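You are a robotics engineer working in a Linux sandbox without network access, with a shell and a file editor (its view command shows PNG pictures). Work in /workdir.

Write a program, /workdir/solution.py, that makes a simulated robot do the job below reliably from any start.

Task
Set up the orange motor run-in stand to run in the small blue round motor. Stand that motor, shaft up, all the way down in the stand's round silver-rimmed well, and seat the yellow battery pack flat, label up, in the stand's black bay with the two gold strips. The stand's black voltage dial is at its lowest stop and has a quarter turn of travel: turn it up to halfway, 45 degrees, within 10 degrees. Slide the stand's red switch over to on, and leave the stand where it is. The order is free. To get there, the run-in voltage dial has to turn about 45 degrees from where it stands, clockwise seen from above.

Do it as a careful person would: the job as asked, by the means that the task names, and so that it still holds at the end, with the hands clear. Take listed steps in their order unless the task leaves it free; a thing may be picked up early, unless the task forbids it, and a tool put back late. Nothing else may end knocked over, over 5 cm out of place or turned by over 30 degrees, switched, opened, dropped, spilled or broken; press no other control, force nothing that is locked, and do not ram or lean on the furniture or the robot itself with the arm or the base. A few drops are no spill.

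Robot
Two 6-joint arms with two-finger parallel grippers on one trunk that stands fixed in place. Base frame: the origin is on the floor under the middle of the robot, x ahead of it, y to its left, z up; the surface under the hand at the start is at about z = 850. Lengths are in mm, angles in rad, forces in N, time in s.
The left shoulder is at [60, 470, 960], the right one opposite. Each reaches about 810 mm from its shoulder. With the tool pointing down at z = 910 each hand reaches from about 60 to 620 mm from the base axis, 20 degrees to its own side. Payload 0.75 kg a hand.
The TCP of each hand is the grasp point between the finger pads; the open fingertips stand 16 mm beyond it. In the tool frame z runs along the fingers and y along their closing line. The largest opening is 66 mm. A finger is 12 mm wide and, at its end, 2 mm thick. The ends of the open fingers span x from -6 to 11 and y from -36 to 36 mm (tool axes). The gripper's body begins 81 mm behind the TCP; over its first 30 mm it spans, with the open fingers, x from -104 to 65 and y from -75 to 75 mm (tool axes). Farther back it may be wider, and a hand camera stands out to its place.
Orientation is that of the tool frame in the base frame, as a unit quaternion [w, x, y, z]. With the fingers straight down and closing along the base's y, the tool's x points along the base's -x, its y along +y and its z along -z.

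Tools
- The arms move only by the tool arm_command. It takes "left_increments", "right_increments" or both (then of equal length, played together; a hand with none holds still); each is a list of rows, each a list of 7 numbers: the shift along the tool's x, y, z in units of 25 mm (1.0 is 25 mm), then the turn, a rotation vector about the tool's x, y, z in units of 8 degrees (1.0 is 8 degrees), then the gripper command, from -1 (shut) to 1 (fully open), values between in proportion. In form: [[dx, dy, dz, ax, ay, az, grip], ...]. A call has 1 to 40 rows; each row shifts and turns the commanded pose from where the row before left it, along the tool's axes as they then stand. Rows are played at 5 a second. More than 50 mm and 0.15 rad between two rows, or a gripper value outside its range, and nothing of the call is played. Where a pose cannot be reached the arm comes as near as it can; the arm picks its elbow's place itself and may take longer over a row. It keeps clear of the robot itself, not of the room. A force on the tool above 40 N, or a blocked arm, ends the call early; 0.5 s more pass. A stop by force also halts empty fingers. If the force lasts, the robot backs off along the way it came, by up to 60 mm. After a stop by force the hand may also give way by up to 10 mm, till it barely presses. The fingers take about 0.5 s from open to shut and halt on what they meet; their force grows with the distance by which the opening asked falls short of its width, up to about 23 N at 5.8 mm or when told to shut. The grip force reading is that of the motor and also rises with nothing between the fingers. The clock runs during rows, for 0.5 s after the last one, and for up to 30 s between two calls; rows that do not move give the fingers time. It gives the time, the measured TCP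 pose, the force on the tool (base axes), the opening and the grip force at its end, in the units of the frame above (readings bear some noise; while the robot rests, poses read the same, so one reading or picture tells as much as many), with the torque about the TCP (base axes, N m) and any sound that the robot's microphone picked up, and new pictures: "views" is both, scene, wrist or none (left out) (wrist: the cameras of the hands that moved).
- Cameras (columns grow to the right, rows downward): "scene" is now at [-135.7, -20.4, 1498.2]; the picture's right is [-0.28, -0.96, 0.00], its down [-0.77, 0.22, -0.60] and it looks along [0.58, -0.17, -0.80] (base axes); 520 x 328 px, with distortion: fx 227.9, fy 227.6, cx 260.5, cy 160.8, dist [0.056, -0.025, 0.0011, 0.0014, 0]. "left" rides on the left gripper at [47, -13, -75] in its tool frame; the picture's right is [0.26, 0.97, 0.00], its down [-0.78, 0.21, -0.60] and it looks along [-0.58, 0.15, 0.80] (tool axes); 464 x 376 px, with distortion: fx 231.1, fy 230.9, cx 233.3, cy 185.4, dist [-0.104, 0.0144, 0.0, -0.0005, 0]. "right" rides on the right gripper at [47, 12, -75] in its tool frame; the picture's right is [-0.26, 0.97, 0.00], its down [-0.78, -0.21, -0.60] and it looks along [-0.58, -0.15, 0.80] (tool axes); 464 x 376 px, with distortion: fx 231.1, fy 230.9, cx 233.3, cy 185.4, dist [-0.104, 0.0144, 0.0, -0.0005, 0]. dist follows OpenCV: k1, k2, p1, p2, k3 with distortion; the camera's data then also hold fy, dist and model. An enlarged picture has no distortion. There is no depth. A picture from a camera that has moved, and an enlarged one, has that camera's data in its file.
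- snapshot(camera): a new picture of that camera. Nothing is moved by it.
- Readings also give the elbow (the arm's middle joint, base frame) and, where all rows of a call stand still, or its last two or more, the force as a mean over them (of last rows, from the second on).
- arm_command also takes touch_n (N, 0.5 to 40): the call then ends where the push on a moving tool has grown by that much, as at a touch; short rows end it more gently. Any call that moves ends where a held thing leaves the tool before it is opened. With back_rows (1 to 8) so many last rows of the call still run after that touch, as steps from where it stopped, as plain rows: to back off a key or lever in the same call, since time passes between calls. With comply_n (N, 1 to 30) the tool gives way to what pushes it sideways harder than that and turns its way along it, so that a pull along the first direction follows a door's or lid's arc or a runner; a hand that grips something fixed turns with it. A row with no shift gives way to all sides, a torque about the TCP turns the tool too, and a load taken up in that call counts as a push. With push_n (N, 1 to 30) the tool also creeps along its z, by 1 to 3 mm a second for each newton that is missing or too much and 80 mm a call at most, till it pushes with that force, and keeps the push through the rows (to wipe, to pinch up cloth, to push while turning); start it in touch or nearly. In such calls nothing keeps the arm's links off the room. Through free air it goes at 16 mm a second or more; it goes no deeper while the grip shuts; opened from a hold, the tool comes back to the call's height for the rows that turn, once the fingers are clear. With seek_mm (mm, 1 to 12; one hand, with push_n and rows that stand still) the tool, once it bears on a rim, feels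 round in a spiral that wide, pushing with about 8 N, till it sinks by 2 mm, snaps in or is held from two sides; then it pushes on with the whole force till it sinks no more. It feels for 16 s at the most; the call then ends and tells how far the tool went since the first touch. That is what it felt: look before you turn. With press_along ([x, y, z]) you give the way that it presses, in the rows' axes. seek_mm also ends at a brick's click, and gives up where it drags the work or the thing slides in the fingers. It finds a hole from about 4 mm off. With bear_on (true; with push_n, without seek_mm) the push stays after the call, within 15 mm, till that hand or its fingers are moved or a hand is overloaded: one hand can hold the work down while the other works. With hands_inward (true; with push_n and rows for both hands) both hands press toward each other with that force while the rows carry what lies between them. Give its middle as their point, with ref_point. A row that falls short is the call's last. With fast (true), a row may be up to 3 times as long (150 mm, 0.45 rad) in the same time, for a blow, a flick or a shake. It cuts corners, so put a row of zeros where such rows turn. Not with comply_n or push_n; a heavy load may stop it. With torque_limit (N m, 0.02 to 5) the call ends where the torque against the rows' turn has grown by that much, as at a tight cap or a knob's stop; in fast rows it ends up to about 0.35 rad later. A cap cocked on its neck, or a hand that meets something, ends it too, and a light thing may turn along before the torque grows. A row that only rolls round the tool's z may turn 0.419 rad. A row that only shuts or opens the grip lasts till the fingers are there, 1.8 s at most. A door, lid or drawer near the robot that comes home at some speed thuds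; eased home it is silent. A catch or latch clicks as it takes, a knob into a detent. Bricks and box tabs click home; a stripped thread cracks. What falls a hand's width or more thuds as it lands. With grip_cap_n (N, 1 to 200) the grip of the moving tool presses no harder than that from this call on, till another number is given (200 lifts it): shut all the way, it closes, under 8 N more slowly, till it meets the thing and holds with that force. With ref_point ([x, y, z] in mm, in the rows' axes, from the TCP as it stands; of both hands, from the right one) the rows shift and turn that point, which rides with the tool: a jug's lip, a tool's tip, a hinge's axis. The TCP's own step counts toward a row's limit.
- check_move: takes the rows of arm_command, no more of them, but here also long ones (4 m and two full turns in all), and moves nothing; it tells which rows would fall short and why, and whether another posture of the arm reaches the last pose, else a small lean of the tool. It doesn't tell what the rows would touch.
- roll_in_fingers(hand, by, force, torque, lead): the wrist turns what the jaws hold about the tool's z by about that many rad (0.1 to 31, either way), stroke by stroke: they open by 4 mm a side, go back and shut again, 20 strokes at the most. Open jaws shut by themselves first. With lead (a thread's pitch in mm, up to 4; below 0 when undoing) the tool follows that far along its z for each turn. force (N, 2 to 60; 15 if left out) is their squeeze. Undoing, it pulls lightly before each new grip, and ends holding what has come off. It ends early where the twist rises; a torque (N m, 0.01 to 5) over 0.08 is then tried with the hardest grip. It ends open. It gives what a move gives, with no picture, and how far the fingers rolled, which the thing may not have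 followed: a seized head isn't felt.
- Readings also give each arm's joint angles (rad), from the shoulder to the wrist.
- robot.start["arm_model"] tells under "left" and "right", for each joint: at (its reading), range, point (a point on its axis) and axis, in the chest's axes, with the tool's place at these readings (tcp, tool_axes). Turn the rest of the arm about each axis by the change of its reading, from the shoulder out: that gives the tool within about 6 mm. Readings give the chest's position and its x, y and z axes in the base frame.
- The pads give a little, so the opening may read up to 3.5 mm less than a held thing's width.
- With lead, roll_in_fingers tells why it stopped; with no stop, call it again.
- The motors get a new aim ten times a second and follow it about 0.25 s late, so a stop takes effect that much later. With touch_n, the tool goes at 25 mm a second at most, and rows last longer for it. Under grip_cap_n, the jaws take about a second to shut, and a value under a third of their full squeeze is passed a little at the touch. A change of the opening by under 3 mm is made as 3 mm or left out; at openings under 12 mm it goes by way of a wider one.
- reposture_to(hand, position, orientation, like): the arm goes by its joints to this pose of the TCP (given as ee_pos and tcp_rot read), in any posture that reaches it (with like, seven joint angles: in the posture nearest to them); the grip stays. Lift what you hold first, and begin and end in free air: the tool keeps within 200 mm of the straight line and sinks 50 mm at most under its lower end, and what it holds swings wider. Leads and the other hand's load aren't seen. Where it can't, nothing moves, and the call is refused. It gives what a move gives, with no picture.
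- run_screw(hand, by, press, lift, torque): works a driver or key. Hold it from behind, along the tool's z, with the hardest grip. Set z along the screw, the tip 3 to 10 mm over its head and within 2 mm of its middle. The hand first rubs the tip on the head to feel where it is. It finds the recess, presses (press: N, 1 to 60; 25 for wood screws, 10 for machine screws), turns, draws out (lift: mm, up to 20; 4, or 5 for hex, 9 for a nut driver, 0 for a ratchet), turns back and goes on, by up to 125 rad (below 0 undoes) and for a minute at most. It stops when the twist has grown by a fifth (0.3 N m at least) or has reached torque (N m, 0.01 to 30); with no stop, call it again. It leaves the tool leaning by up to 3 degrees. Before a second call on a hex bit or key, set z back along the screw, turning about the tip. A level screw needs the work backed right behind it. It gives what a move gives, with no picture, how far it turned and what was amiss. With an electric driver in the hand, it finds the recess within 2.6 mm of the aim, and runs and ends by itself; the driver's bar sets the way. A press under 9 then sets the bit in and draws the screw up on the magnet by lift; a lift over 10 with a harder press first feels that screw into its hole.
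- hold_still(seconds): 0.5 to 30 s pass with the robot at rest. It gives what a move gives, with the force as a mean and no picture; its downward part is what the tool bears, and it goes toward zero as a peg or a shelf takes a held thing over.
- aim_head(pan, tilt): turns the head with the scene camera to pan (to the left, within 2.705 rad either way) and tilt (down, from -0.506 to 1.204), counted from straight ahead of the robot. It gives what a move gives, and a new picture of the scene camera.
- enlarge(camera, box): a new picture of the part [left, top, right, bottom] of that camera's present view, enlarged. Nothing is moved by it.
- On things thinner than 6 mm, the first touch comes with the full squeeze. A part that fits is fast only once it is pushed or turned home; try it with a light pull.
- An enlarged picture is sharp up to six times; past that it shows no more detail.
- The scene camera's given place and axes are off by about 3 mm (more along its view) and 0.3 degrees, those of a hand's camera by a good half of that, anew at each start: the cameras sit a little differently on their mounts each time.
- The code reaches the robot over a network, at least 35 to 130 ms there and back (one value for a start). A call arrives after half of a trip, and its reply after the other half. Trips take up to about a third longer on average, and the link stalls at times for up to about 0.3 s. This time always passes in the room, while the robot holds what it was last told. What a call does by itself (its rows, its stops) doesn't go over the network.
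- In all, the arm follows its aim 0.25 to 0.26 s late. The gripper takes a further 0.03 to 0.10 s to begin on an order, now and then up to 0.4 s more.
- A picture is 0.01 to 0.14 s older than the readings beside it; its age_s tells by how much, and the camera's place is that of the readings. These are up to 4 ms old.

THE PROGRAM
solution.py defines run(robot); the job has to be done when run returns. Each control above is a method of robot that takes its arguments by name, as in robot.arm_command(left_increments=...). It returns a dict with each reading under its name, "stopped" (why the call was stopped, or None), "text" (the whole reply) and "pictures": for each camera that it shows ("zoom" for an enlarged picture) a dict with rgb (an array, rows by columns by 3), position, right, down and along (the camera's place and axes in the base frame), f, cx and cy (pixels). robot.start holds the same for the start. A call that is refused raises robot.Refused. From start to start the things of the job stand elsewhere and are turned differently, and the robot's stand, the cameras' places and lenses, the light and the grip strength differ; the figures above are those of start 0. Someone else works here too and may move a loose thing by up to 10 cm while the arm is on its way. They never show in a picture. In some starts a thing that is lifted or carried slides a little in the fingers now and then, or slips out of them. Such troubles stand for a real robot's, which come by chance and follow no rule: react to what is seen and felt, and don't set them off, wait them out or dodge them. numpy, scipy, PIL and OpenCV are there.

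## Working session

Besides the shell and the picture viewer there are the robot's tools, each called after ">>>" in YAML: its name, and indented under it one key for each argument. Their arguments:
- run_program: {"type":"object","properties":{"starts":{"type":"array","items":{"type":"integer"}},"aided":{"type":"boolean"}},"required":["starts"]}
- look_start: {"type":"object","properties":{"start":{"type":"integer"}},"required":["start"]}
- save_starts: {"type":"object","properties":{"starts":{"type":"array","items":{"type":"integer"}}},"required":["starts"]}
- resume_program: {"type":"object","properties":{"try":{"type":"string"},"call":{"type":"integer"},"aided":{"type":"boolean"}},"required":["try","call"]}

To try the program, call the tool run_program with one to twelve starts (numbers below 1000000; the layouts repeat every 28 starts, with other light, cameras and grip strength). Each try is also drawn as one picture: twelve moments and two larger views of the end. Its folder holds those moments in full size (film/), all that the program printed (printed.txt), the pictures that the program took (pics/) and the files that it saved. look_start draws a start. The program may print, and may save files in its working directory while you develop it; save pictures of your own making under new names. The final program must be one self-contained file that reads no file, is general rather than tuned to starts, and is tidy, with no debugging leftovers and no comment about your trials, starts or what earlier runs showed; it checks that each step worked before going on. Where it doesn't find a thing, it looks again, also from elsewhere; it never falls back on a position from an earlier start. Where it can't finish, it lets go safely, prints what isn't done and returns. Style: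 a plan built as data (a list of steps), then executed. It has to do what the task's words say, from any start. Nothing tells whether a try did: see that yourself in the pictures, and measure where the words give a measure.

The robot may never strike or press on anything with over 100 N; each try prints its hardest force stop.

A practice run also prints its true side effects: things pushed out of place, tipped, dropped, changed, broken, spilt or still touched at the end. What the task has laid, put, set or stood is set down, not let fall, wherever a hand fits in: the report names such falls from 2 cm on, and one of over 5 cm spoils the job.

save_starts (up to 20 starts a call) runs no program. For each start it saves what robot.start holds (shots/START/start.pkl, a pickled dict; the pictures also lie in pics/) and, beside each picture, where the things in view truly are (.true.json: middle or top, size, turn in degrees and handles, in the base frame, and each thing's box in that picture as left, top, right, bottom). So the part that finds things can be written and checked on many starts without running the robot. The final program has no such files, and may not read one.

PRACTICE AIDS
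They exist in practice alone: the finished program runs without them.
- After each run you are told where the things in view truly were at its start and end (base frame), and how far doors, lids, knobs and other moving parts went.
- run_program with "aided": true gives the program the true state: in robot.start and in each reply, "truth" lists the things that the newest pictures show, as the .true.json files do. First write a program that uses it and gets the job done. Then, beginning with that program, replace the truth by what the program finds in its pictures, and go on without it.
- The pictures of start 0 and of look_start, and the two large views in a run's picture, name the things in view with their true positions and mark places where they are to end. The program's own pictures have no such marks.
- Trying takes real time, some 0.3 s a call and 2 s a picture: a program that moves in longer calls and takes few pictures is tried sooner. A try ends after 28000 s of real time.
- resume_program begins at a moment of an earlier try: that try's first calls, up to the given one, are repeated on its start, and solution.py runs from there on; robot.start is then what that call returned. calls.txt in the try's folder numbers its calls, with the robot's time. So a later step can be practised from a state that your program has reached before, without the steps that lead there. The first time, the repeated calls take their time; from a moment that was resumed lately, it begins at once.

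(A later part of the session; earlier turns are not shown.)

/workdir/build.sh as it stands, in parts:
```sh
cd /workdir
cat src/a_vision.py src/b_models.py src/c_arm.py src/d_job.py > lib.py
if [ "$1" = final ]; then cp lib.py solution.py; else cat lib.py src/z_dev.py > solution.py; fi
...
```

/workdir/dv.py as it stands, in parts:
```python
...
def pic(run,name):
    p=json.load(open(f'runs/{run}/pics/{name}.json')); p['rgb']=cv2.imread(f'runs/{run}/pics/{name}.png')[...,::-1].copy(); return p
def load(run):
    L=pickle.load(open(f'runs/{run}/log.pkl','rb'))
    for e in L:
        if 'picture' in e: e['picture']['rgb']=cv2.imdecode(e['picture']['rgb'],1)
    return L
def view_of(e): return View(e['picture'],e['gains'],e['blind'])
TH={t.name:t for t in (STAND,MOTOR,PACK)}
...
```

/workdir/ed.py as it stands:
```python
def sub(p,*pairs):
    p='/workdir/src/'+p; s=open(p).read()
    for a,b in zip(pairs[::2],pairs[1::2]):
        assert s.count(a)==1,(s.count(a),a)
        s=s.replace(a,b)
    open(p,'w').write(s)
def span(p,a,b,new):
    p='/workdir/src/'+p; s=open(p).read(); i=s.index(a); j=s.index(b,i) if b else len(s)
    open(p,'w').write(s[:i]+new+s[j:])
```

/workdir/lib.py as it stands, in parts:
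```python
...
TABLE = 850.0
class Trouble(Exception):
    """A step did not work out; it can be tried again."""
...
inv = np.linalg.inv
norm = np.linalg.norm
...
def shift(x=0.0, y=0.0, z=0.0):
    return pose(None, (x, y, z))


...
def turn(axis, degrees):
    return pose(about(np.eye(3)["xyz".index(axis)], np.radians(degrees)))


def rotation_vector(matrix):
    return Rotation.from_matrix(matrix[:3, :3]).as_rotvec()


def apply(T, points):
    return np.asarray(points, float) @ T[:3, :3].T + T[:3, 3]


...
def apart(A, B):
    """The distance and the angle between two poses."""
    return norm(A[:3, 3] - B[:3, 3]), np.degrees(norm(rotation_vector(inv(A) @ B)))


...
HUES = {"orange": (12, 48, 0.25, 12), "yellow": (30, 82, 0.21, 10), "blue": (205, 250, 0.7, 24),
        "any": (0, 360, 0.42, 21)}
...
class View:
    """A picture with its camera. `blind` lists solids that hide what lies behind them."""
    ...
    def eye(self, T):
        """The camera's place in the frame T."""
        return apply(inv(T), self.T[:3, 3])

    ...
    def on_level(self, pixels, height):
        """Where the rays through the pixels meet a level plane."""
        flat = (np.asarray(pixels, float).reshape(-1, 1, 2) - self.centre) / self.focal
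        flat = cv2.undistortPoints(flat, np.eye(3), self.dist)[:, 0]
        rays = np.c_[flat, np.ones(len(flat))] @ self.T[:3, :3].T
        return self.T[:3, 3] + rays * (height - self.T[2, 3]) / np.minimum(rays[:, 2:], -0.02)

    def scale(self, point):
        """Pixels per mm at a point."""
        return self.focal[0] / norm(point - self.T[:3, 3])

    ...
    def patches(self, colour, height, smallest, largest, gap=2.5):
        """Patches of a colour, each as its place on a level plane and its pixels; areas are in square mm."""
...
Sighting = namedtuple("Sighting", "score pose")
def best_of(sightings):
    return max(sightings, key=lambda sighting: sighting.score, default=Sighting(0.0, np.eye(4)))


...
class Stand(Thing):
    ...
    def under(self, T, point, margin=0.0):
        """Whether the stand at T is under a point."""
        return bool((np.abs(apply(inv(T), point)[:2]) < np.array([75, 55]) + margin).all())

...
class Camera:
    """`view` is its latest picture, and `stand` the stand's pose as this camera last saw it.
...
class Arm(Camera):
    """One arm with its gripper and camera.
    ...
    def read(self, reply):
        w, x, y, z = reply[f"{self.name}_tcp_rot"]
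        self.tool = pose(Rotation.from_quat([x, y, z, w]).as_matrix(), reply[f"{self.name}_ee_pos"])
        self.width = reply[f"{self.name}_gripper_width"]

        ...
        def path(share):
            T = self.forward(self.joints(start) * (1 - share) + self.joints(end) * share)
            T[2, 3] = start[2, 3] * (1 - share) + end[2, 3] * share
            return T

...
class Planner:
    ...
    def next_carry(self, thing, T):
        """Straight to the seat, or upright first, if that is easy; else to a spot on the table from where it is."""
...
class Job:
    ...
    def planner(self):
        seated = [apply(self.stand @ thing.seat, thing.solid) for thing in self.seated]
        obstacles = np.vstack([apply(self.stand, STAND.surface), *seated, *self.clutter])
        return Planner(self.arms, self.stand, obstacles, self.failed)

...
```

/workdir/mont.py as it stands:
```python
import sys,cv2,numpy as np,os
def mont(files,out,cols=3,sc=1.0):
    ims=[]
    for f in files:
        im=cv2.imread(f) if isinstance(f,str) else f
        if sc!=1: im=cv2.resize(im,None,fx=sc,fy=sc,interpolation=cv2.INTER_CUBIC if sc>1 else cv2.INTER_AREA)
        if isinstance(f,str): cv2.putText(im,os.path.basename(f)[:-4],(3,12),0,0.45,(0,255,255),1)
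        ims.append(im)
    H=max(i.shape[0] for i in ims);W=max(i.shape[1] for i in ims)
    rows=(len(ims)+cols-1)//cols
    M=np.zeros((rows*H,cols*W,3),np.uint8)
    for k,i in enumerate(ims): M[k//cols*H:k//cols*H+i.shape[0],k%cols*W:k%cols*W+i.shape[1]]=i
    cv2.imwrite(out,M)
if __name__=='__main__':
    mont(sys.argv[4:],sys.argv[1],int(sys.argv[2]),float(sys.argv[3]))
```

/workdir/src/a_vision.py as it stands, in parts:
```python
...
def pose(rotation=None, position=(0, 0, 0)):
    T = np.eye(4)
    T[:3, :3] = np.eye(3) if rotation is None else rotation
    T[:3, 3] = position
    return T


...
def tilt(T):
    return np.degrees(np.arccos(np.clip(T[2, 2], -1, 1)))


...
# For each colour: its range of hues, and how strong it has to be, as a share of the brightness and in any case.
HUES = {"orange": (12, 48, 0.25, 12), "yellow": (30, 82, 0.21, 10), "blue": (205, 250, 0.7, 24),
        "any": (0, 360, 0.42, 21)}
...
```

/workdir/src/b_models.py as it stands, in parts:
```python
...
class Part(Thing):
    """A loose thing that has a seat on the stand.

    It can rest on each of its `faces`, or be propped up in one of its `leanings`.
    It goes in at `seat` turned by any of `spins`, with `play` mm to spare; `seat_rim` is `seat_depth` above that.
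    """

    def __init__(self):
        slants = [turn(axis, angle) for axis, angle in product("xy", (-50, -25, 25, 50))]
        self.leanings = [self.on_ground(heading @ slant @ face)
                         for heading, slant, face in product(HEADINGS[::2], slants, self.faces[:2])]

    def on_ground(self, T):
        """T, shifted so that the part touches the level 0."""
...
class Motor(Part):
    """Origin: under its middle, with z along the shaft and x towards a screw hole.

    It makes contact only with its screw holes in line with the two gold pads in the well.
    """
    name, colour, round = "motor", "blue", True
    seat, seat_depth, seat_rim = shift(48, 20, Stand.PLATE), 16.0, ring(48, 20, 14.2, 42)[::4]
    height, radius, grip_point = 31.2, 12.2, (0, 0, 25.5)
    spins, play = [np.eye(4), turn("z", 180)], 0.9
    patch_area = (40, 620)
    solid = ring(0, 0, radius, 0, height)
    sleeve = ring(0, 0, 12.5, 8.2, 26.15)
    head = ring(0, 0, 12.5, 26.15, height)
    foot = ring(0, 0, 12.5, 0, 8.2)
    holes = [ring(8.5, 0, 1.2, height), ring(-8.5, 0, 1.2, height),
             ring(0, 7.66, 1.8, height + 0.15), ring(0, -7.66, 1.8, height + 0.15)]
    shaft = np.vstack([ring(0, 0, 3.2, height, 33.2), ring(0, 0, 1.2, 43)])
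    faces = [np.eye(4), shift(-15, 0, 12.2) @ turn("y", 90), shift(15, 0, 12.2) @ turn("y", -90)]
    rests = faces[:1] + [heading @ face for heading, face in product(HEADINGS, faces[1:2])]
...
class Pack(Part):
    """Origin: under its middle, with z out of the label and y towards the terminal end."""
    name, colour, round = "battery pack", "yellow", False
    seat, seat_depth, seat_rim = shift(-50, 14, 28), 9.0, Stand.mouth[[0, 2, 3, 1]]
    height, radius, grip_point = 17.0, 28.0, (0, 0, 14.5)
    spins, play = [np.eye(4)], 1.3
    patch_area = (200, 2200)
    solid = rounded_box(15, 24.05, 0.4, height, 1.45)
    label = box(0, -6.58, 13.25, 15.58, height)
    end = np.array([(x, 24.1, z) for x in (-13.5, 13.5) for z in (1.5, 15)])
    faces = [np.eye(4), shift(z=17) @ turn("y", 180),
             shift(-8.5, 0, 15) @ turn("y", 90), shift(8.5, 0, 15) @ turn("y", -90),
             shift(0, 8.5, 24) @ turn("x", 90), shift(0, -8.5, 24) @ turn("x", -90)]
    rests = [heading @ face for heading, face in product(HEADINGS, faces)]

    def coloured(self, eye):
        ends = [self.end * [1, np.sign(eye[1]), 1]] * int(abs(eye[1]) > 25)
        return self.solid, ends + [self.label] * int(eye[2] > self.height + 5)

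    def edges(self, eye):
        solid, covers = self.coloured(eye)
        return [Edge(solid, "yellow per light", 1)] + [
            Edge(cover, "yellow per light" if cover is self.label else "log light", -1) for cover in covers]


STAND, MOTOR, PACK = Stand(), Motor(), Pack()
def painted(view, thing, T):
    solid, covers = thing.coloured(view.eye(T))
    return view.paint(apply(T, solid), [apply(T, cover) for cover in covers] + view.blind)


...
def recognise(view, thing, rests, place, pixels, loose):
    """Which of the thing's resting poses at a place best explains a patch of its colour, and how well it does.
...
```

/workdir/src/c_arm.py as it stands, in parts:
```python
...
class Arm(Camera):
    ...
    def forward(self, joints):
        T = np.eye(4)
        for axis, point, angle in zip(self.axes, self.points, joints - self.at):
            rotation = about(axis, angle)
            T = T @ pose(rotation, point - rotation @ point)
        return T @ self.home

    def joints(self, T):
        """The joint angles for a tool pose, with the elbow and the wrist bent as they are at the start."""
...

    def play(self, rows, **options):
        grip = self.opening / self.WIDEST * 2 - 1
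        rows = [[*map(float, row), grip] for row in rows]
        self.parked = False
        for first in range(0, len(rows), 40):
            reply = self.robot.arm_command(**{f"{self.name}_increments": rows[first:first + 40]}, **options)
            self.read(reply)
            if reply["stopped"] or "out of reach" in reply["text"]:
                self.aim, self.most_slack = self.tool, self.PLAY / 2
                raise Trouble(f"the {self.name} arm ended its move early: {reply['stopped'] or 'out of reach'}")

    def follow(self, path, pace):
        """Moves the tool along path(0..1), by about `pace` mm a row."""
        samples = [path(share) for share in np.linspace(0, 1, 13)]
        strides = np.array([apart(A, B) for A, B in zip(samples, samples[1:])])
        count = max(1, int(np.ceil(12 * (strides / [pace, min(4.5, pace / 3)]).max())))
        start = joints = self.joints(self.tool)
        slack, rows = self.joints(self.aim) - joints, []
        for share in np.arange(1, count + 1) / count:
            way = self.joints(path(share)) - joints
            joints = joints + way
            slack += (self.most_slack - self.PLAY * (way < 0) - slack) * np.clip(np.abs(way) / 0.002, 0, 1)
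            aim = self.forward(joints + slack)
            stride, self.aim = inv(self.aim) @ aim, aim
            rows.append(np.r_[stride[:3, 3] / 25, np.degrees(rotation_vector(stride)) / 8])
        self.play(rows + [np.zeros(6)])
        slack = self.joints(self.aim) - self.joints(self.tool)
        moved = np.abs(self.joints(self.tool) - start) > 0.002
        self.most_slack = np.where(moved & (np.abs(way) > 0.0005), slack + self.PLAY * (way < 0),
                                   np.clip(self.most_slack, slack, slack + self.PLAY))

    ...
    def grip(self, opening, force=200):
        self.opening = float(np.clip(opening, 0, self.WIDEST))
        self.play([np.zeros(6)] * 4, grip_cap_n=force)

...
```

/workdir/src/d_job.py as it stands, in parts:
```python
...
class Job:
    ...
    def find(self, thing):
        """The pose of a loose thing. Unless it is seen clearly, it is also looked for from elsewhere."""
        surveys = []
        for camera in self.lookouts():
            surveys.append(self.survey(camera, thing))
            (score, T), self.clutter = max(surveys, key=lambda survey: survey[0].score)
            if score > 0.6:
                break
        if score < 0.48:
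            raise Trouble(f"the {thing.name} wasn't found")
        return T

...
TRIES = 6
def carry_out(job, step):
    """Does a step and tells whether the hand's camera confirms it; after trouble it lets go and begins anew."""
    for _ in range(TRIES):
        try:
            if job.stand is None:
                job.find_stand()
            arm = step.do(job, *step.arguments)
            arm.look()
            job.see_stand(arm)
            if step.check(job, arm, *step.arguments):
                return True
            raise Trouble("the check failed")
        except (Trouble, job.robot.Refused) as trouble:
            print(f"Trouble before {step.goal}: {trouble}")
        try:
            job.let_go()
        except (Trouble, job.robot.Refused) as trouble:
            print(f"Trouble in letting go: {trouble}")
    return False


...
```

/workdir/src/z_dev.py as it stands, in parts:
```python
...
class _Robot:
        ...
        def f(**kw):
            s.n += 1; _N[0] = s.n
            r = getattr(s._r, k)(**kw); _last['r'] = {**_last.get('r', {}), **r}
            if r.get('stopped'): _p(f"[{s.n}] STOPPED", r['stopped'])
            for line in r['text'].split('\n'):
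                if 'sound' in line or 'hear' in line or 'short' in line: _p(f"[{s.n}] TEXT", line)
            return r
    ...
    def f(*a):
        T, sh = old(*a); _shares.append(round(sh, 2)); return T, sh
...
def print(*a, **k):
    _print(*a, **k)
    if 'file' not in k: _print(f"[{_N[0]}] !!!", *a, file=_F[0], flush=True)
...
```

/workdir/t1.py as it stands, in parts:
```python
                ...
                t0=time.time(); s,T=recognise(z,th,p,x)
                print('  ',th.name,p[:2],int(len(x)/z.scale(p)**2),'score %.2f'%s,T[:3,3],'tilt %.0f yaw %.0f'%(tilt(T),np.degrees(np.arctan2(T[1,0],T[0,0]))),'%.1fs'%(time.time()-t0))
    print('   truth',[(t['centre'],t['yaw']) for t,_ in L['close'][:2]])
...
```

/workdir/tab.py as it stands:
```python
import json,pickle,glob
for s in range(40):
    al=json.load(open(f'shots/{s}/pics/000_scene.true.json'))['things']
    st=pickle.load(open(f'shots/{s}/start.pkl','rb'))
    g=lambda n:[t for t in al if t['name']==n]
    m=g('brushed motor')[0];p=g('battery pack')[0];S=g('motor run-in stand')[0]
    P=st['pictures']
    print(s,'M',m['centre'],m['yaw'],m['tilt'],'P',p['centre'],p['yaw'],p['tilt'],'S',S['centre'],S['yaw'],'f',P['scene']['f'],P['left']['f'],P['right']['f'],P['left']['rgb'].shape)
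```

View /workdir/v/a.png

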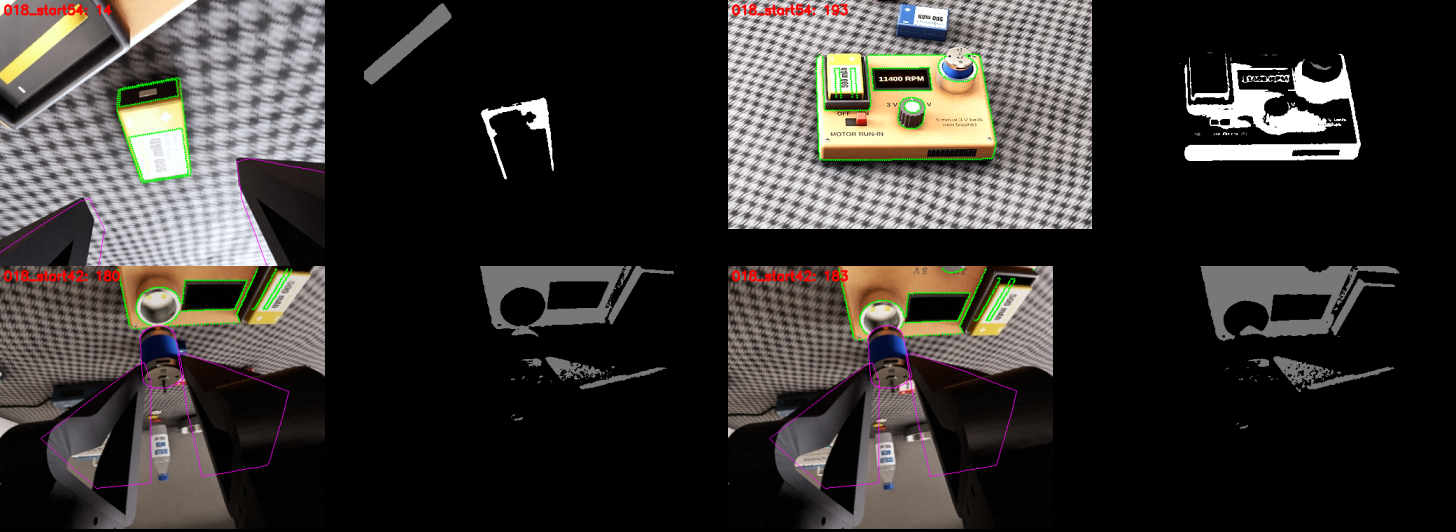

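```bash
cd /workdir && cat > t17.py <<'E'
from dv import *
import sys
rows=[]
for run in sorted(sum([glob.glob('runs/'+g+'*') for g in sys.argv[1:]],[])):
    L=pickle.load(open(run+'/log.pkl','rb')); out=[run[5:]]
    for name in ('stand','battery pack','motor'):
        es=[e for e in L if e['kind']=='recognise' and e['thing']==name and e['score']>0.55 and e['picture']['position'][2]>1300]
        if not es: continue
        e=es[0]; e['picture']['rgb']=cv2.imdecode(e['picture']['rgb'],1); v=view_of(e); th=TH[name]
        m=painted(v,th,e['T']); m=cv2.erode(m.astype(np.uint8),np.ones((3,3),np.uint8))>0
        hue,_,val=np.moveaxis(cv2.cvtColor(v.rgb,cv2.COLOR_RGB2HSV),2,0)
        st=(v.channel[th.colour]/val)[m]
        out.append('%s %.2f area %5.0f hue %3.0f-%3.0f st %.2f/%.2f'%(name[:3],e['score'],len(e['args'][1])/v.scale(e['T'][:3,3])**2,*np.percentile(hue[m],[15,85]),*np.percentile(st,[25,75])))
    print(*out,sep=' | ')
E
python3 t17.py 013 014 016 017 018 | sed 's/_start/ /' > /tmp/t17.txt; sort -k7,7n /tmp/t17.txt | head -6; echo; sort -k15,15n /tmp/t17.txt | head -6; echo;  sort -k24,24n /tmp/t17.txt | head -4; wc -l /tmp/t17.txt
```

```text
018 54 | sta 0.79 area  7037 hue  25- 67 st 0.22/0.49 | bat 0.84 area   892 hue  45- 63 st 0.40/0.50 | mot 0.94 area   394 hue 217-224 st 1.30/1.55
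014 7 | sta 0.76 area  7437 hue  23- 63 st 0.25/0.57 | bat 0.67 area   910 hue  38- 68 st 0.28/0.41 | mot 0.82 area   241 hue 202-225 st 0.54/1.24
013 6 | sta 0.88 area  9056 hue  23- 49 st 0.33/0.63 | bat 0.63 area   436 hue  60- 60 st 0.19/0.41 | mot 0.91 area   352 hue 216-224 st 1.30/1.56
016 26 | sta 0.91 area  9728 hue  24- 46 st 0.30/0.52 | bat 0.81 area   910 hue  46- 64 st 0.42/0.49 | mot 0.93 area   402 hue 216-224 st 1.30/1.56
018 40 | sta 0.86 area 10140 hue  24- 46 st 0.34/0.60 | bat 0.64 area   840 hue  39- 67 st 0.31/0.42 | mot 0.82 area   262 hue 203-227 st 0.56/1.36
014 19 | sta 0.86 area 10424 hue  25- 46 st 0.32/0.50 | bat 0.82 area   835 hue  41- 64 st 0.33/0.45 | mot 0.87 area   337 hue 219-225 st 0.69/1.41

013 6 | sta 0.88 area  9056 hue  23- 49 st 0.33/0.63 | bat 0.63 area   436 hue  60- 60 st 0.19/0.41 | mot 0.91 area   352 hue 216-224 st 1.30/1.56
018 40 | sta 0.86 area 10140 hue  24- 46 st 0.34/0.60 | bat 0.64 area   840 hue  39- 67 st 0.31/0.42 | mot 0.82 area   262 hue 203-227 st 0.56/1.36
014 7 | sta 0.76 area  7437 hue  23- 63 st 0.25/0.57 | bat 0.67 area   910 hue  38- 68 st 0.28/0.41 | mot 0.82 area   241 hue 202-225 st 0.54/1.24
017 31 | sta 0.92 area 10609 hue  24- 38 st 0.39/0.60 | bat 0.72 area   564 hue  40- 60 st 0.31/0.52 | mot 0.93 area   442 hue 212-226 st 1.20/1.59
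014 14 | sta 0.92 area 10628 hue  25- 44 st 0.36/0.56 | bat 0.73 area   953 hue  42- 66 st 0.38/0.49 | mot 0.91 area   248 hue 217-225 st 0.87/1.58
013 12 | sta 0.95 area 11163 hue  24- 36 st 0.47/0.60 | bat 0.76 area  1077 hue  40- 53 st 0.35/0.45 | mot 0.88 area   331 hue 218-226 st 0.74/1.48

013 10 | sta 0.94 area 11185 hue  25- 40 st 0.43/0.57 | bat 0.81 area  1024 hue  39- 59 st 0.34/0.53 | mot 0.92 area   287 hue 223-227 st 1.27/1.57
013 11 | sta 0.89 area 10928 hue  25- 44 st 0.34/0.54 | bat 0.78 area   649 hue  58- 74 st 0.29/0.34 | mot 0.92 area   261 hue 217-225 st 1.13/1.56
013 12 | sta 0.95 area 11163 hue  24- 36 st 0.47/0.60 | bat 0.76 area  1077 hue  40- 53 st 0.35/0.45 | mot 0.88 area   331 hue 218-226 st 0.74/1.48
013 13 | sta 0.86 area 10647 hue  23- 36 st 0.48/0.63 | bat 0.80 area  1002 hue  39- 54 st 0.31/0.45 | mot 0.93 area   397 hue 218-225 st 1.34/1.60
46 /tmp/t17.txt
```

```bash
cd /workdir && cat > t18.py <<'E'
from dv import *
import sys, lib
gain=float(sys.argv[1]); lib.HUES['orange']=eval(sys.argv[2])
def hot(p):
    p=dict(p); p['rgb']=np.clip(p['rgb']*gain,0,255).astype(np.uint8); return p
bad=0; sc=[]; extra=0
for run in sorted(sum([glob.glob('runs/'+g+'*') for g in sys.argv[3:]],[])):
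    L=pickle.load(open(run+'/log.pkl','rb'))
    e=next(e for e in L if e['kind']=='recognise'); e['picture']['rgb']=cv2.imdecode(e['picture']['rgb'],1)
    wide=sorted(f for f in glob.glob(run+'/pics/*_scene.png') if not f.endswith('000_scene.png'))[0]
    w=View(hot(pic(run[5:],os.path.basename(wide)[:-4])))
    ps=w.patches('orange',TABLE+26,*STAND.patch_area); d=[norm(p[0][:2]-e['T'][:2,3]) for p in ps]
    extra+=sum(1 for p,x in zip(ps,d) if x>50 and norm(p[0]-(60,470,960))<760 or x>50 and norm(p[0]-(60,-470,960))<760)
    v=View(hot(e['picture']),w.gains); best=Sighting(0,np.eye(4))
    for mid,px in v.patches('orange',TABLE+26,*STAND.patch_area):
        spot=v.on_level(px.mean(0),TABLE+13)[0]-(0,0,13)
        best=best_of([best,recognise(v,STAND,STAND.rests,spot,px,Camera.DOUBT)])
    err=apart(best.pose,e['T']); sc.append(best.score)
    if min(d,default=99)>30 or best.score<0.6 or err[0]>2: print(run[5:],'wide d',np.array(d),'score %.2f'%best.score,np.array(err)); bad+=1
print('gain',gain,sys.argv[2],'bad',bad,'extra',extra,'scores min %.2f mean %.2f'%(min(sc),np.mean(sc)))
E
(python3 t18.py 1.0 "(12,48,0.25,12)" 013 014 018; python3 t18.py 1.25 "(12,48,0.25,12)" 013 014 018 | tail -1;  python3 t18.py 0.6 "(12,72,0.19,12)" 013 014 018) > /tmp/a.txt & (python3 t18.py 1.0 "(12,72,0.19,12)" 013 014 018; python3 t18.py 1.25 "(12,72,0.19,12)" 013 014 018) > /tmp/b.txt; wait; cat /tmp/a.txt /tmp/b.txt
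```

```text
014_start19 wide d [612.02  30.48 306.55] score 0.86 [0.01 0.03]
014_start7 wide d [1382.43  974.83   20.69] score 0.21 [55.71 66.53]
gain 1.0 (12,48,0.25,12) bad 2 extra 23 scores min 0.21 mean 0.89
gain 1.25 (12,48,0.25,12) bad 15 extra 20 scores min 0.00 mean 0.47
014_start7 wide d [1535.64 1033.36  977.51  876.78  823.06   20.69 1400.89] score 0.15 [ 97.74 102.45]
gain 0.6 (12,72,0.19,12) bad 1 extra 25 scores min 0.15 mean 0.91
014_start7 wide d [1532.72 1009.85  978.04  877.01 1399.81  823.66   21.06 1400.48] score 0.22 [55.7  66.53]
gain 1.0 (12,72,0.19,12) bad 1 extra 22 scores min 0.22 mean 0.90
014_start7 wide d [1517.75  998.43  977.11 1361.11   20.72 1397.03] score 0.22 [58.25 66.54]
gain 1.25 (12,72,0.19,12) bad 1 extra 23 scores min 0.22 mean 0.85
```

```bash
cd /workdir && python3 - <<'E'
from ed import *
sub('a_vision.py','"orange": (12, 48, 0.25, 12)','"orange": (12, 72, 0.19, 12)')
E
sh build.sh; cat > t19.py <<'E'
from dv import *
import sys, lib
th={'p':PACK,'m':MOTOR}[sys.argv[1]]; gain=float(sys.argv[2])
if sys.argv[3]!='-': lib.HUES[th.colour]=eval(sys.argv[3])
def hot(p):
    p=dict(p); p['rgb']=np.clip(p['rgb']*gain,0,255).astype(np.uint8); return p
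sc={True:[],False:[]}; bad=0
for run in sorted(sum([glob.glob('runs/'+g+'*') for g in sys.argv[4:]],[])):
    L=pickle.load(open(run+'/log.pkl','rb'))
    for head in (True,False):
        e=next((e for e in L if e['kind']=='recognise' and e['thing']==th.name and e['score']>0.55 and (e['picture']['position'][2]>1300)==head and tilt(e['T'])<10),None)
        if e is None: continue
        e['picture']['rgb']=cv2.imdecode(e['picture']['rgb'],1)
        v=View(hot(e['picture']),e['gains'],e['blind']); best=Sighting(0,np.eye(4)); h=th.height/2
        for mid,px in v.patches(th.colour,TABLE+h,*th.patch_area):
            if norm(mid[:2]-e['T'][:2,3])>42: continue
            spot=v.on_level(px.mean(0),TABLE+h)[0]-(0,0,h)
            best=best_of([best,recognise(v,th,th.rests,spot,px,Camera.DOUBT if head else Arm.DOUBT)])
        d=norm(best.pose[:3,3]-e['T'][:3,3]); a=apart(best.pose,e['T'])[1] if th is PACK else tilt(best.pose); sc[head].append(best.score)
        if best.score<0.5 or d>6 or a>8: print(run[5:],'head' if head else 'hand',e['n'],'was %.2f now %.2f d %.1f a %.0f'%(e['score'],best.score,d,a)); bad+=1
print(*sys.argv[1:4],'bad',bad,'head min %.2f mean %.2f hand min %.2f mean %.2f'%(min(sc[True]),np.mean(sc[True]),min(sc[False]),np.mean(sc[False])))
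E
(python3 t19.py p 1.2 - 013 014 018; python3 t19.py p 0.6 - 013 014 018) > /tmp/a.txt & (python3 t19.py m 1.2 - 013 014 018; python3 t19.py m 0.6 - 013 014 018; python3 t19.py p 1.2 "(30,82,0.14,10)" 013 014 018) > /tmp/b.txt; wait; cat /tmp/a.txt /tmp/b.txt
```

```text
018_start54 hand 14 was 0.59 now 0.56 d 0.2 a 180
p 1.2 - bad 1 head min 0.56 mean 0.81 hand min 0.56 mean 0.77
p 0.6 - bad 0 head min 0.63 mean 0.81 hand min 0.58 mean 0.78
m 1.2 - bad 0 head min 0.78 mean 0.88 hand min 0.73 mean 0.89
m 0.6 - bad 0 head min 0.81 mean 0.89 hand min 0.77 mean 0.90
018_start54 hand 14 was 0.59 now 0.58 d 0.2 a 180
p 1.2 (30,82,0.14,10) bad 1 head min 0.59 mean 0.81 hand min 0.56 mean 0.77
```

```bash
cd /workdir && cat t5.py | head -20; python3 - <<'E'
import glob,re,numpy as np
# displacements made by the other person
for f in sorted(glob.glob('runs/01[3-8]*/dev.txt')):
    t=open(f).read().split('\n'); last=None; pend=None
    for l in t:
        if 'FORCED' in l: break
        m=re.search(r'recognise (battery pack|motor) ([\d.]+) \[([^\]]*)\] tilt \d+ hd (-?\d+)',l)
        if m and float(m[2])>0.6:
            cur=(m[1],np.array(m[3].split(),float),int(m[4]))
            if pend and pend[0]==cur[0]: print(f[5:-8],cur[0][:3],pend[1][:2],cur[1][:2],'%.0f mm'%np.linalg.norm(pend[1][:2]-cur[1][:2]),cur[2]-pend[2]); pend=None
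            last=cur
        if '!!!' in l and ('expected' in l or 'no longer' in l): pend=last
E
```

```text
import pickle,time,json,sys
from lib import *
np.set_printoptions(precision=0,suppress=True,linewidth=200)
def hd(T): return f"hd {np.degrees(np.arctan2(-T[0,1], T[1,1])):.0f} ln {np.degrees(np.arctan2(-T[2,0], -T[2,2])):.0f}"
import subprocess,re
rows=subprocess.run(['python3','tab.py'],capture_output=True,text=True).stdout.split('\n')[:28]
for k,l in enumerate(rows):
    v=[float(x) for x in re.findall(r'-?\d+\.\d+',l)]
    class R: start=pickle.load(open(f'shots/{k}/start.pkl','rb'))
    j=Job(R); j.stand=shift(v[8],v[9],TABLE)@turn('z',v[11])
    out=f"{k} S{v[8:10]} "; t0=time.time()
    for th,T in ((PACK,shift(v[4],v[5],TABLE)@turn("z",v[7])),(MOTOR,shift(v[0],v[1],TABLE)@turn("z",v[3]))):
        for i in range(3):
            c=j.planner().next_carry(th,T)
            out+=f"| {th.name[0]} {c.cost:.1f} {c.hold.arm.name[0]} {hd(T@c.hold.grasp)}>{hd(c.goal@c.hold.grasp).split()[1]}{' W' if c.hold.width>40 else ''} "
            T=c.goal
            if STAND.under(j.stand,T[:3,3]): break
            out+=f"@{T[:2,3]}"
        j.seated.add(th)
    h=j.planner().hold_on_stand((*STAND.DIAL, 38.5), range(45, 181, 15), 44, -45); out+=f"| d {h.cost:.1f} {h.arm.name[0]} {hd(j.stand@h.grasp)}"
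014_start19 bat [337.8  36.4] [332.   40.4] 7 mm -2
014_start5 bat [280.  49.] [337.  122.1] 93 mm 1
015_start25 bat [360.5 157.1] [305.2  90.4] 87 mm 9
016_start25 bat [356.1 150.8] [327.8 196.7] 54 mm 2
017_start38 bat [418.2 191.7] [463.7 209.3] 49 mm 5
018_start42 bat [338.9  84.5] [322.1 148.5] 66 mm 0
018_start48 bat [ 335.  -200.3] [ 304.3 -276.3] 82 mm 2
018_start49 bat [277.4 106.9] [326.   36.7] 85 mm -3
018_start51 bat [425.6 213. ] [373.5 295.2] 97 mm -1
018_start55 bat [279.4 -38.6] [271.1  29.8] 69 mm 1
```

```bash
cd /workdir && cat > t20.py <<'E'
import pickle,time,json,sys,subprocess,re
from lib import *
np.set_printoptions(precision=0,suppress=True,linewidth=200)
def hd(T): return f"{np.degrees(np.arctan2(-T[0,1], T[1,1])):.0f}/{np.degrees(np.arctan2(-T[2,0], -T[2,2])):.0f}"
rows=subprocess.run(['python3','tab.py'],capture_output=True,text=True).stdout.split('\n')[:28]
rng=np.random.default_rng(int(sys.argv[2])); th={'p':PACK,'m':MOTOR}[sys.argv[1]]; n=0; costs=[]
for rep in range(int(sys.argv[3])):
  for k,l in enumerate(rows):
    v=[float(x) for x in re.findall(r'-?\d+\.\d+',l)]
    class R: start=pickle.load(open(f'shots/{k}/start.pkl','rb'))
    j=Job(R); j.stand=shift(v[8],v[9],TABLE)@turn('z',v[11])
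    base=v[4:8] if th is PACK else v[0:4]
    if th is MOTOR: j.seated.add(PACK)
    others=[(v[8]+115,v[9]-30),(v[8]+180,v[9]),(v[8]+120,v[9]-300),(v[8]+190,v[9]+130)]+([v[0:2]] if th is PACK else [])
    j.clutter=[np.array([x+a,y+b,TABLE+20]) for x,y in others for a in (-15,0,15) for b in (-15,0,15)]
    while True:
        a=rng.uniform(0,7); r=rng.uniform(45,100); T=shift(base[0]+r*np.cos(a),base[1]+r*np.sin(a),TABLE)@turn('z',base[3]+rng.uniform(-10,10))
        if not any(STAND.under(j.stand,p,10) for p in apply(T,th.solid)) and min(norm(T[:2,3]-o) for o in others)>55: break
    out=f"{k} S{v[8:10]} {T[:2,3]} "; worst=0
    for i in range(4):
        try: c=j.planner().next_carry(th,T)
        except Trouble: out+='STUCK'; worst=99; break
        out+=f"| {c.cost:.1f} {c.hold.arm.name[0]} {hd(T@c.hold.grasp)}>{hd(c.goal@c.hold.grasp)}{' W' if c.hold.width>40 else ''} o{c.hold.opening:.0f} "
        T=c.goal; worst=max(worst,c.cost)
        if STAND.under(j.stand,T[:3,3]): break
        out+=f"@{T[:2,3]}"
    costs.append(worst)
    if worst>11 or i>1: print(out,flush=True)
print(len(costs),np.percentile(costs,[50,90,97]))
E
python3 t20.py p 1 6 > /tmp/a.txt & python3 t20.py m 1 5 > /tmp/b.txt; wait; cat /tmp/a.txt /tmp/b.txt
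```

```text
168 [3. 7. 8.]
140 [0. 1. 1.]
```

```bash
cd /workdir && python3 - <<'E'
from ed import *
span('c_arm.py','    def play(self','    def follow','''    def play(self, aims, **options):
        """Commands a list of aims, one a row."""
        grip = self.opening / self.WIDEST * 2 - 1
        self.parked = False
        while aims:
            now, aims = aims[:40], aims[40:]
            strides = [inv(A) @ B for A, B in zip([self.aim] + now, now)]
            rows = np.round([[*T[:3, 3] / 25, *np.degrees(rotation_vector(T)) / 8, grip] for T in strides], 6)
            reply = self.robot.arm_command(**{f"{self.name}_increments": rows.tolist()}, **options)
            self.read(reply)
            self.aim = now[-1]
            if reply["stopped"] or "out of reach" in reply["text"]:
                self.aim, self.most_slack = self.tool, self.PLAY / 2
                raise Trouble(f"the {self.name} arm ended its move early: {reply['stopped'] or 'out of reach'}")

''')
sub('c_arm.py','slack, rows = self.joints(self.aim) - joints, []','slack, aims = self.joints(self.aim) - joints, []',
'''            aim = self.forward(joints + slack)
            stride, self.aim = inv(self.aim) @ aim, aim
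            rows.append(np.r_[stride[:3, 3] / 25, np.degrees(rotation_vector(stride)) / 8])
        self.play(rows + [np.zeros(6)])
''','''            aims.append(self.forward(joints + slack))
        self.play(aims + aims[-1:])
''','self.play([np.zeros(6)] * 4, grip_cap_n=force)','self.play([self.aim] * 4, grip_cap_n=force)')
sub('b_models.py','''    It can rest on each of its `faces`, or be propped up in one of its `leanings`.
''','''    It can rest on each of its `faces`, or be propped up in one of its `leanings`.
    A sighting that scores above `unmistakable` is not of something else of its colour.
''','''    patch_area = (40, 620)
''','''    patch_area, unmistakable = (40, 620), 0.78
''','''    patch_area = (200, 2200)
''','''    patch_area, unmistakable = (200, 2200), 0.6
''')
sub('d_job.py','if score > 0.6:\n','if score > thing.unmistakable:\n','if score < 0.48:','if score < thing.unmistakable - 0.12:',
'''    for _ in range(TRIES):
''','''    job.failed.clear()
    for _ in range(TRIES):
''')
E
sh build.sh; sed -n '/^class Planner/,/^    def pick/p' src/d_job.py
```

```text
class Planner:
    """Weighs tool poses by reach, view and room, given the stand's pose and points on everything in the way.

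    It shuns tool poses like the `failed` ones, so that a new try differs from those before it.
    """

    def __init__(self, arms, stand, obstacles, failed):
        self.arms, self.stand, self.obstacles, self.failed = arms, stand, obstacles, failed

    def effort(self, hold, T):
        """The cost of a hold on something at T."""
        arm, tool = hold.arm, T @ hold.grasp
        if abs(tool[2, 1]) > 0.4 or tool[2, 2] > -0.5:
            return np.inf
        cost = ((np.degrees(np.arctan2(-tool[2, 0], -tool[2, 2])) - 18) / 22) ** 4
        cost += max(map(arm.strain, (tool, tool @ shift(z=-HOVER), shift(z=55) @ tool)))
        if cost == np.inf:
            return cost
        if STAND.under(self.stand, tool[:3, 3], 10):
            cost += (np.degrees(angle_between(tool[:3, 1], -self.stand[:3, 0])) / 35) ** 2
        cost += sum(2 for old in self.failed if norm((old - tool)[:3, 3]) < HOVER + 20 and apart(old, tool)[1] < 7)
        room = clearance(tool, hold.opening, hold.width, self.obstacles)
        return np.inf if room < 2 else cost + (max(12 - room, 0) / 6) ** 2

    def holds(self, thing, T):
        """The ways to take a thing at T, the easiest first. By the stand they may be higher up and less wide open."""
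        rest = thing.face_down(T)
        x, y, z = apply(rest, thing.grip_point)
        headings = range(0, 360, 90 if not thing.round else 15 if tilt(rest) < 1 else 180)
        manners = product((0, 5), (26, 9)) if STAND.under(self.stand, T[:3, 3], 45) else [(0, 26)]
        holds = []
        for direction, lean, (up, spare) in product(headings, LEANS, manners):
            grasp = inv(rest) @ shift(x, y, max(z, 12) + up) @ fingers_at(direction, lean)
            width = np.ptp(thing.solid @ grasp[:3, 1])
            for arm in self.arms:
                hold = Hold(0, arm, grasp, min(width + spare, Arm.WIDEST), width)
                holds.append(hold._replace(cost=self.effort(hold, T) + (width > 40) + up / 2 + 4 * (spare < 20)))
        return sorted((hold for hold in holds if hold.cost < np.inf), key=lambda hold: hold.cost)

    def cheapest(self, holds, goals):
        """The easiest carry with one of the holds to one of the goals, which are pairs of a pose and a cost."""
        best = Carry(np.inf, None, None)
        for hold, (goal, cost) in product(holds, goals):
            if hold.cost + cost < best.cost:
                total = hold.cost + cost + self.effort(hold, shift(z=9 * STAND.under(self.stand, goal[:3, 3])) @ goal)
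                if total < best.cost:
                    best = Carry(total, hold, goal)
        return best

    def free_spots(self, more=()):
        spots = [shift(x, y, TABLE) for x, y, _ in [*apply(self.stand, RELAY_SPOTS), *more]]
        return [spot for spot in spots if norm(self.obstacles[:, :2] - spot[:2, 3], axis=1).min() > 42]

    def righting(self, thing, T, spots):
        """The easiest carry that leaves a thing more nearly upright. It may be let go aslant, to settle by itself."""
        rests = [thing.on_ground(slant @ face) for face, slant in product(thing.faces, SLANTS)
                 if tilt(face) < tilt(thing.face_down(T)) - 45]
        return self.cheapest(self.holds(thing, T), [(spot @ heading @ rest, tilt(rest) / 10)
                                                    for spot, heading, rest in product(spots, HEADINGS[::2], rests)])

    def next_carry(self, thing, T):
        """Straight to the seat, or upright first, if that is easy; else to a spot on the table from where it is."""
        holds, spots = self.holds(thing, T), self.free_spots([T[:3, 3]])
        places = [spot @ heading @ thing.face_down(T) for spot, heading in product(spots, HEADINGS)]
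        relays = []
        if tilt(thing.face_down(T)) < 1:
            seats = [self.stand @ thing.seat @ spin for spin in thing.spins]
            best = self.cheapest(holds, [(seat, 0) for seat in seats])
            if best.cost > 7:
                seating = [hold for seat in seats for hold in self.holds(thing, shift(z=9) @ seat)[:4]]
                relays = [(place, 5 + self.cheapest(seating, [(place, 0)]).cost) for place in places]
        else:
            best = self.righting(thing, T, spots)
            if best.cost == np.inf:
                relays = [(place, self.righting(thing, place, spots[:3]).cost) for place in places[:72:3]]
        best = min(best, self.cheapest(holds, sorted(relays, key=lambda relay: relay[1])), key=lambda carry: carry.cost)
        if best.cost == np.inf:
            raise Trouble(f"no hand can take the {thing.name} as it lies")
        return best

    def hold_on_stand(self, point, directions, opening, sweep=0.0):
        """The easiest hold round a point of the stand that can also be turned by `sweep` about it."""
        holds = []
        for arm, direction, lean in product(self.arms, directions, range(15, 45, 5)):
            ends = [Hold(0, arm, shift(*point) @ fingers_at(direction + turned, lean), opening, opening)
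                    for turned in (0, sweep)]
            holds.append(ends[0]._replace(cost=sum(self.effort(end, shift(z=9) @ self.stand) for end in ends)))
        hold = min(holds, key=lambda hold: hold.cost)
        if hold.cost == np.inf:
            raise Trouble("no hand can get at that part of the stand")
        return hold


# ---------------------------------------------------------------- the job

class Job:
    def __init__(self, robot):
        self.robot = robot
        self.head = Camera(robot, "scene")
        self.arms = [Arm(robot, side) for side in ("left", "right")]
        self.stand = None
        self.seated = set()
        self.clutter = []
        self.failed = []

    # Finding things

    def park(self, but=None):
        for arm in self.arms:
            if arm is not but:
                arm.park()

    def lookouts(self):
        """Yields cameras with a new picture of the table: the head turned a few ways, then each hand."""
        self.park()
        for pan, down in ((0.0, 0.9), (0.4, 0.8), (-0.4, 0.8)):
            self.head.look(self.robot.aim_head(pan=pan, tilt=down))
            yield self.head
        for arm in self.arms:
            x, y, _ = arm.points[1]
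            arm.travel(shift(x + 370, y * 0.25, TABLE + 170) @ fingers_at(-50 * np.sign(y), 25), 170)
            arm.stand = None
            arm.look()
            yield arm
            arm.park()

    def within_reach(self, place):
        return any(place[0] > arm.points[1][0] and norm(place - arm.points[1]) < 760 for arm in self.arms)

    def supports(self, view, thing, pixels):
        """Where a thing that shows at the pixels may rest: on the table or, if it is a part, on top of the stand."""
        low, high = (view.on_level(pixels.mean(0), level + thing.height / 2)[0] - (0, 0, thing.height / 2)
                     for level in (TABLE, TABLE + STAND.PLATE))
        if thing is STAND:
            return [low]
        return [low] * (not STAND.under(self.stand, low, -15)) + [high] * STAND.under(self.stand, high, 20)

    def sighting(self, camera, thing, place, half):
        """The best sighting of a thing in a close-up of a place. A part that doesn't lie flat may lean on the stand."""
        view = camera.close_up(place, half, thing)
        spots = [(spot, pixels) for middle, pixels in view.patches(thing.colour, place[2], *thing.patch_area)
                 if norm(middle - place) < 0.7 * half for spot in self.supports(view, thing, pixels)]
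        sightings = [recognise(view, thing, thing.rests, *spot, camera.DOUBT) for spot in spots]
        if thing is not STAND and best_of(sightings).score < 0.62:
            leaning = [recognise(view, thing, thing.leanings, spot, pixels, (10, 5, 12, 15))
                       for spot, pixels in spots if STAND.under(self.stand, spot, 30)]
            sightings += [sighting for sighting in leaning if sighting.score > 0.62]
        return best_of(sightings)

    def find_stand(self):
        for camera in self.lookouts():
            patches = camera.view.patches(STAND.colour, TABLE + STAND.PLATE, *STAND.patch_area)
            for place, _ in sorted(patches, key=lambda patch: np.ptp(patch[1], axis=0).max()):
                score, T = self.sighting(camera, STAND, place, 100) if self.within_reach(place) else (0.0, None)
                if score > 0.5:
                    self.stand = camera.stand = T
                    return camera
        raise Trouble("the stand wasn't found")

    def survey(self, camera, thing):
        """The best sighting of a loose thing on the table, and points on the other coloured things there."""
        views = [camera.close_up(self.stand[:3, 3] * [1, 0, 1] + [-20, y, 0], 210) for y in (230, -230)]
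        places = [place for view in views
                  for place, _ in view.patches(thing.colour, TABLE + thing.height / 2, *thing.patch_area)]
        places = [place for k, place in enumerate(places)
                  if self.within_reach(place) and all(norm(place - other) > 20 for other in places[:k])]
        best = best_of([])
        for place in sorted(places, key=lambda place: STAND.under(self.stand, place, 10)):
            if best.score < 0.78:
                best = best_of([best, self.sighting(camera, thing, place, 60)])
        middle = apply(best.pose, (0, 0, thing.height / 2))
        return best, [point for view in views for _, pixels in view.patches("any", TABLE, 40, np.inf)
                      for point in view.on_level(pixels[::5], TABLE + 10) + (0, 0, 10)
                      if norm(point - middle) > thing.radius + 18 and not STAND.under(self.stand, point, 30)]

    def find(self, thing):
        """The pose of a loose thing. Unless it is seen clearly, it is also looked for from elsewhere."""
        surveys = []
        for camera in self.lookouts():
            surveys.append(self.survey(camera, thing))
            (score, T), self.clutter = max(surveys, key=lambda survey: survey[0].score)
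            if score > thing.unmistakable:
                break
        if score < thing.unmistakable - 0.12:
            raise Trouble(f"the {thing.name} wasn't found")
        return T

    def planner(self):
        seated = [apply(self.stand @ thing.seat, thing.solid) for thing in self.seated]
        obstacles = np.vstack([apply(self.stand, STAND.surface), *seated, *self.clutter])
        return Planner(self.arms, self.stand, obstacles, self.failed)

    def see_stand(self, camera, covers=()):
        """Finds the stand in the camera's latest picture, where `covers` hide some of it."""
        first = camera.stand is None
        guess = self.stand if first else camera.stand
        seated = [apply(guess @ thing.seat, thing.solid) for thing in self.seated]
        camera.view.blind = camera.blind() + seated + list(covers)
        camera.stand = track(camera.view, STAND, guess, (15, 15, 5, 5) if first else (3, 3, 1, 1))
        return camera.stand

    def see(self, camera, thing, guess, loose):
        """A loose thing's pose from a close-up."""
        view = camera.close_up(apply(guess, (0, 0, thing.height / 2)), thing.radius + 18, thing)
        return track(view, thing, guess, loose)

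    def see_load(self, arm):
        """Looks at what the hand holds, which may have slid in the fingers; gives its pose."""
        thing, hold = arm.load
        if arm.width < hold.width - 5:
            raise Trouble(f"the {thing.name} has slipped out of the fingers")
        arm.look()
        T = self.see(arm, thing, arm.tool @ inv(hold.grasp), (3, 3, 4, 4))
        arm.load = thing, hold._replace(grasp=inv(T) @ arm.tool)
        return T

    # Moving things

    def hover(self, hold, T):
        arm = hold.arm
        self.park(but=arm)
        arm.opening, arm.stand = hold.opening, None
        arm.travel(T @ hold.grasp @ shift(z=-HOVER), CARRY_HEIGHT)
        arm.look()
        return arm

    def close_in(self, arm, grasp, measure, tolerance):
        """Brings the tool to a grasp along its own axis; `measure` gives the frame of the grasp from a new look."""
        target = measure() @ grasp
        for gap in (36, 16, 5, 0):
            for _ in range(3):
                aim = target @ shift(z=-gap)
                arm.move(aim if apart(aim, arm.tool)[1] > 1.5 else pose(arm.tool[:3, :3], aim[:3, 3]), 7)
                arm.look()
                target = measure() @ grasp
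                off = (inv(target) @ arm.tool)[:3, 3] + (0, 0, gap)
                miss = max(norm(off[:2]) - gap / 8, abs(off[2]) - gap / 3)
                if miss < tolerance:
                    break
            if miss > tolerance + 3:
                raise Trouble("the hand doesn't settle where it should")

    def approach(self, thing):
        """Brings a hand over a thing; chooses anew while the hand's camera shows it to lie otherwise than thought."""
        T = self.find(thing)
        for looks in range(4):
            carry = self.planner().next_carry(thing, T)
            arm, expected = self.hover(carry.hold, T), T
            if STAND.under(self.stand, T[:3, 3], 10):
                self.see_stand(arm, [apply(T, thing.solid)])
            score, T = self.sighting(arm, thing, apply(T, (0, 0, thing.height / 2)), 70)
            T = self.see(arm, thing, T if score > 0.4 and looks < 3 else expected, (8, 8, 8, 15))
            T = thing.nearest_alike(T, expected)
            distance, angle = apart(T, expected)
            if distance < 25 and angle < 14:
                return T, carry
        raise Trouble(f"it isn't clear how the {thing.name} lies")

    def pick(self, thing, T, hold):
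```

```bash
cd /workdir && sh build.sh && wc -l solution.py src/*.py && ls && cat build.sh
```

```text
  1376 solution.py
   312 src/a_vision.py
   263 src/b_models.py
   203 src/c_arm.py
   496 src/d_job.py
   102 src/z_dev.py
  2752 total
ba.py
ba2.py
ba3.py
build.sh
cal.py
cal2.py
dv.py
ed.py
j1.py
j2.py
kin.py
lib.py
mont.py
old.py
pics
q1.py
q10.py
q2.py
q3.py
q4.py
q5.py
q6.py
q7.py
q8.py
q9.py
res.pkl
runs
shots
sm.py
solution.py
src
src_v1
src_v2
src_v3
start0
t1.py
t10.py
t11.py
t12.py
t13.py
t14.py
t15.py
t16.py
t17.py
t18.py
t19.py
t2.py
t20.py
t3.py
t4.py
t5.py
t6.py
t7.py
t8.py
t9.py
tab.py
v
vis.py
cd /workdir
cat src/a_vision.py src/b_models.py src/c_arm.py src/d_job.py > lib.py
if [ "$1" = final ]; then cp lib.py solution.py; else cat lib.py src/z_dev.py > solution.py; fi
python3 -c "import solution"
```

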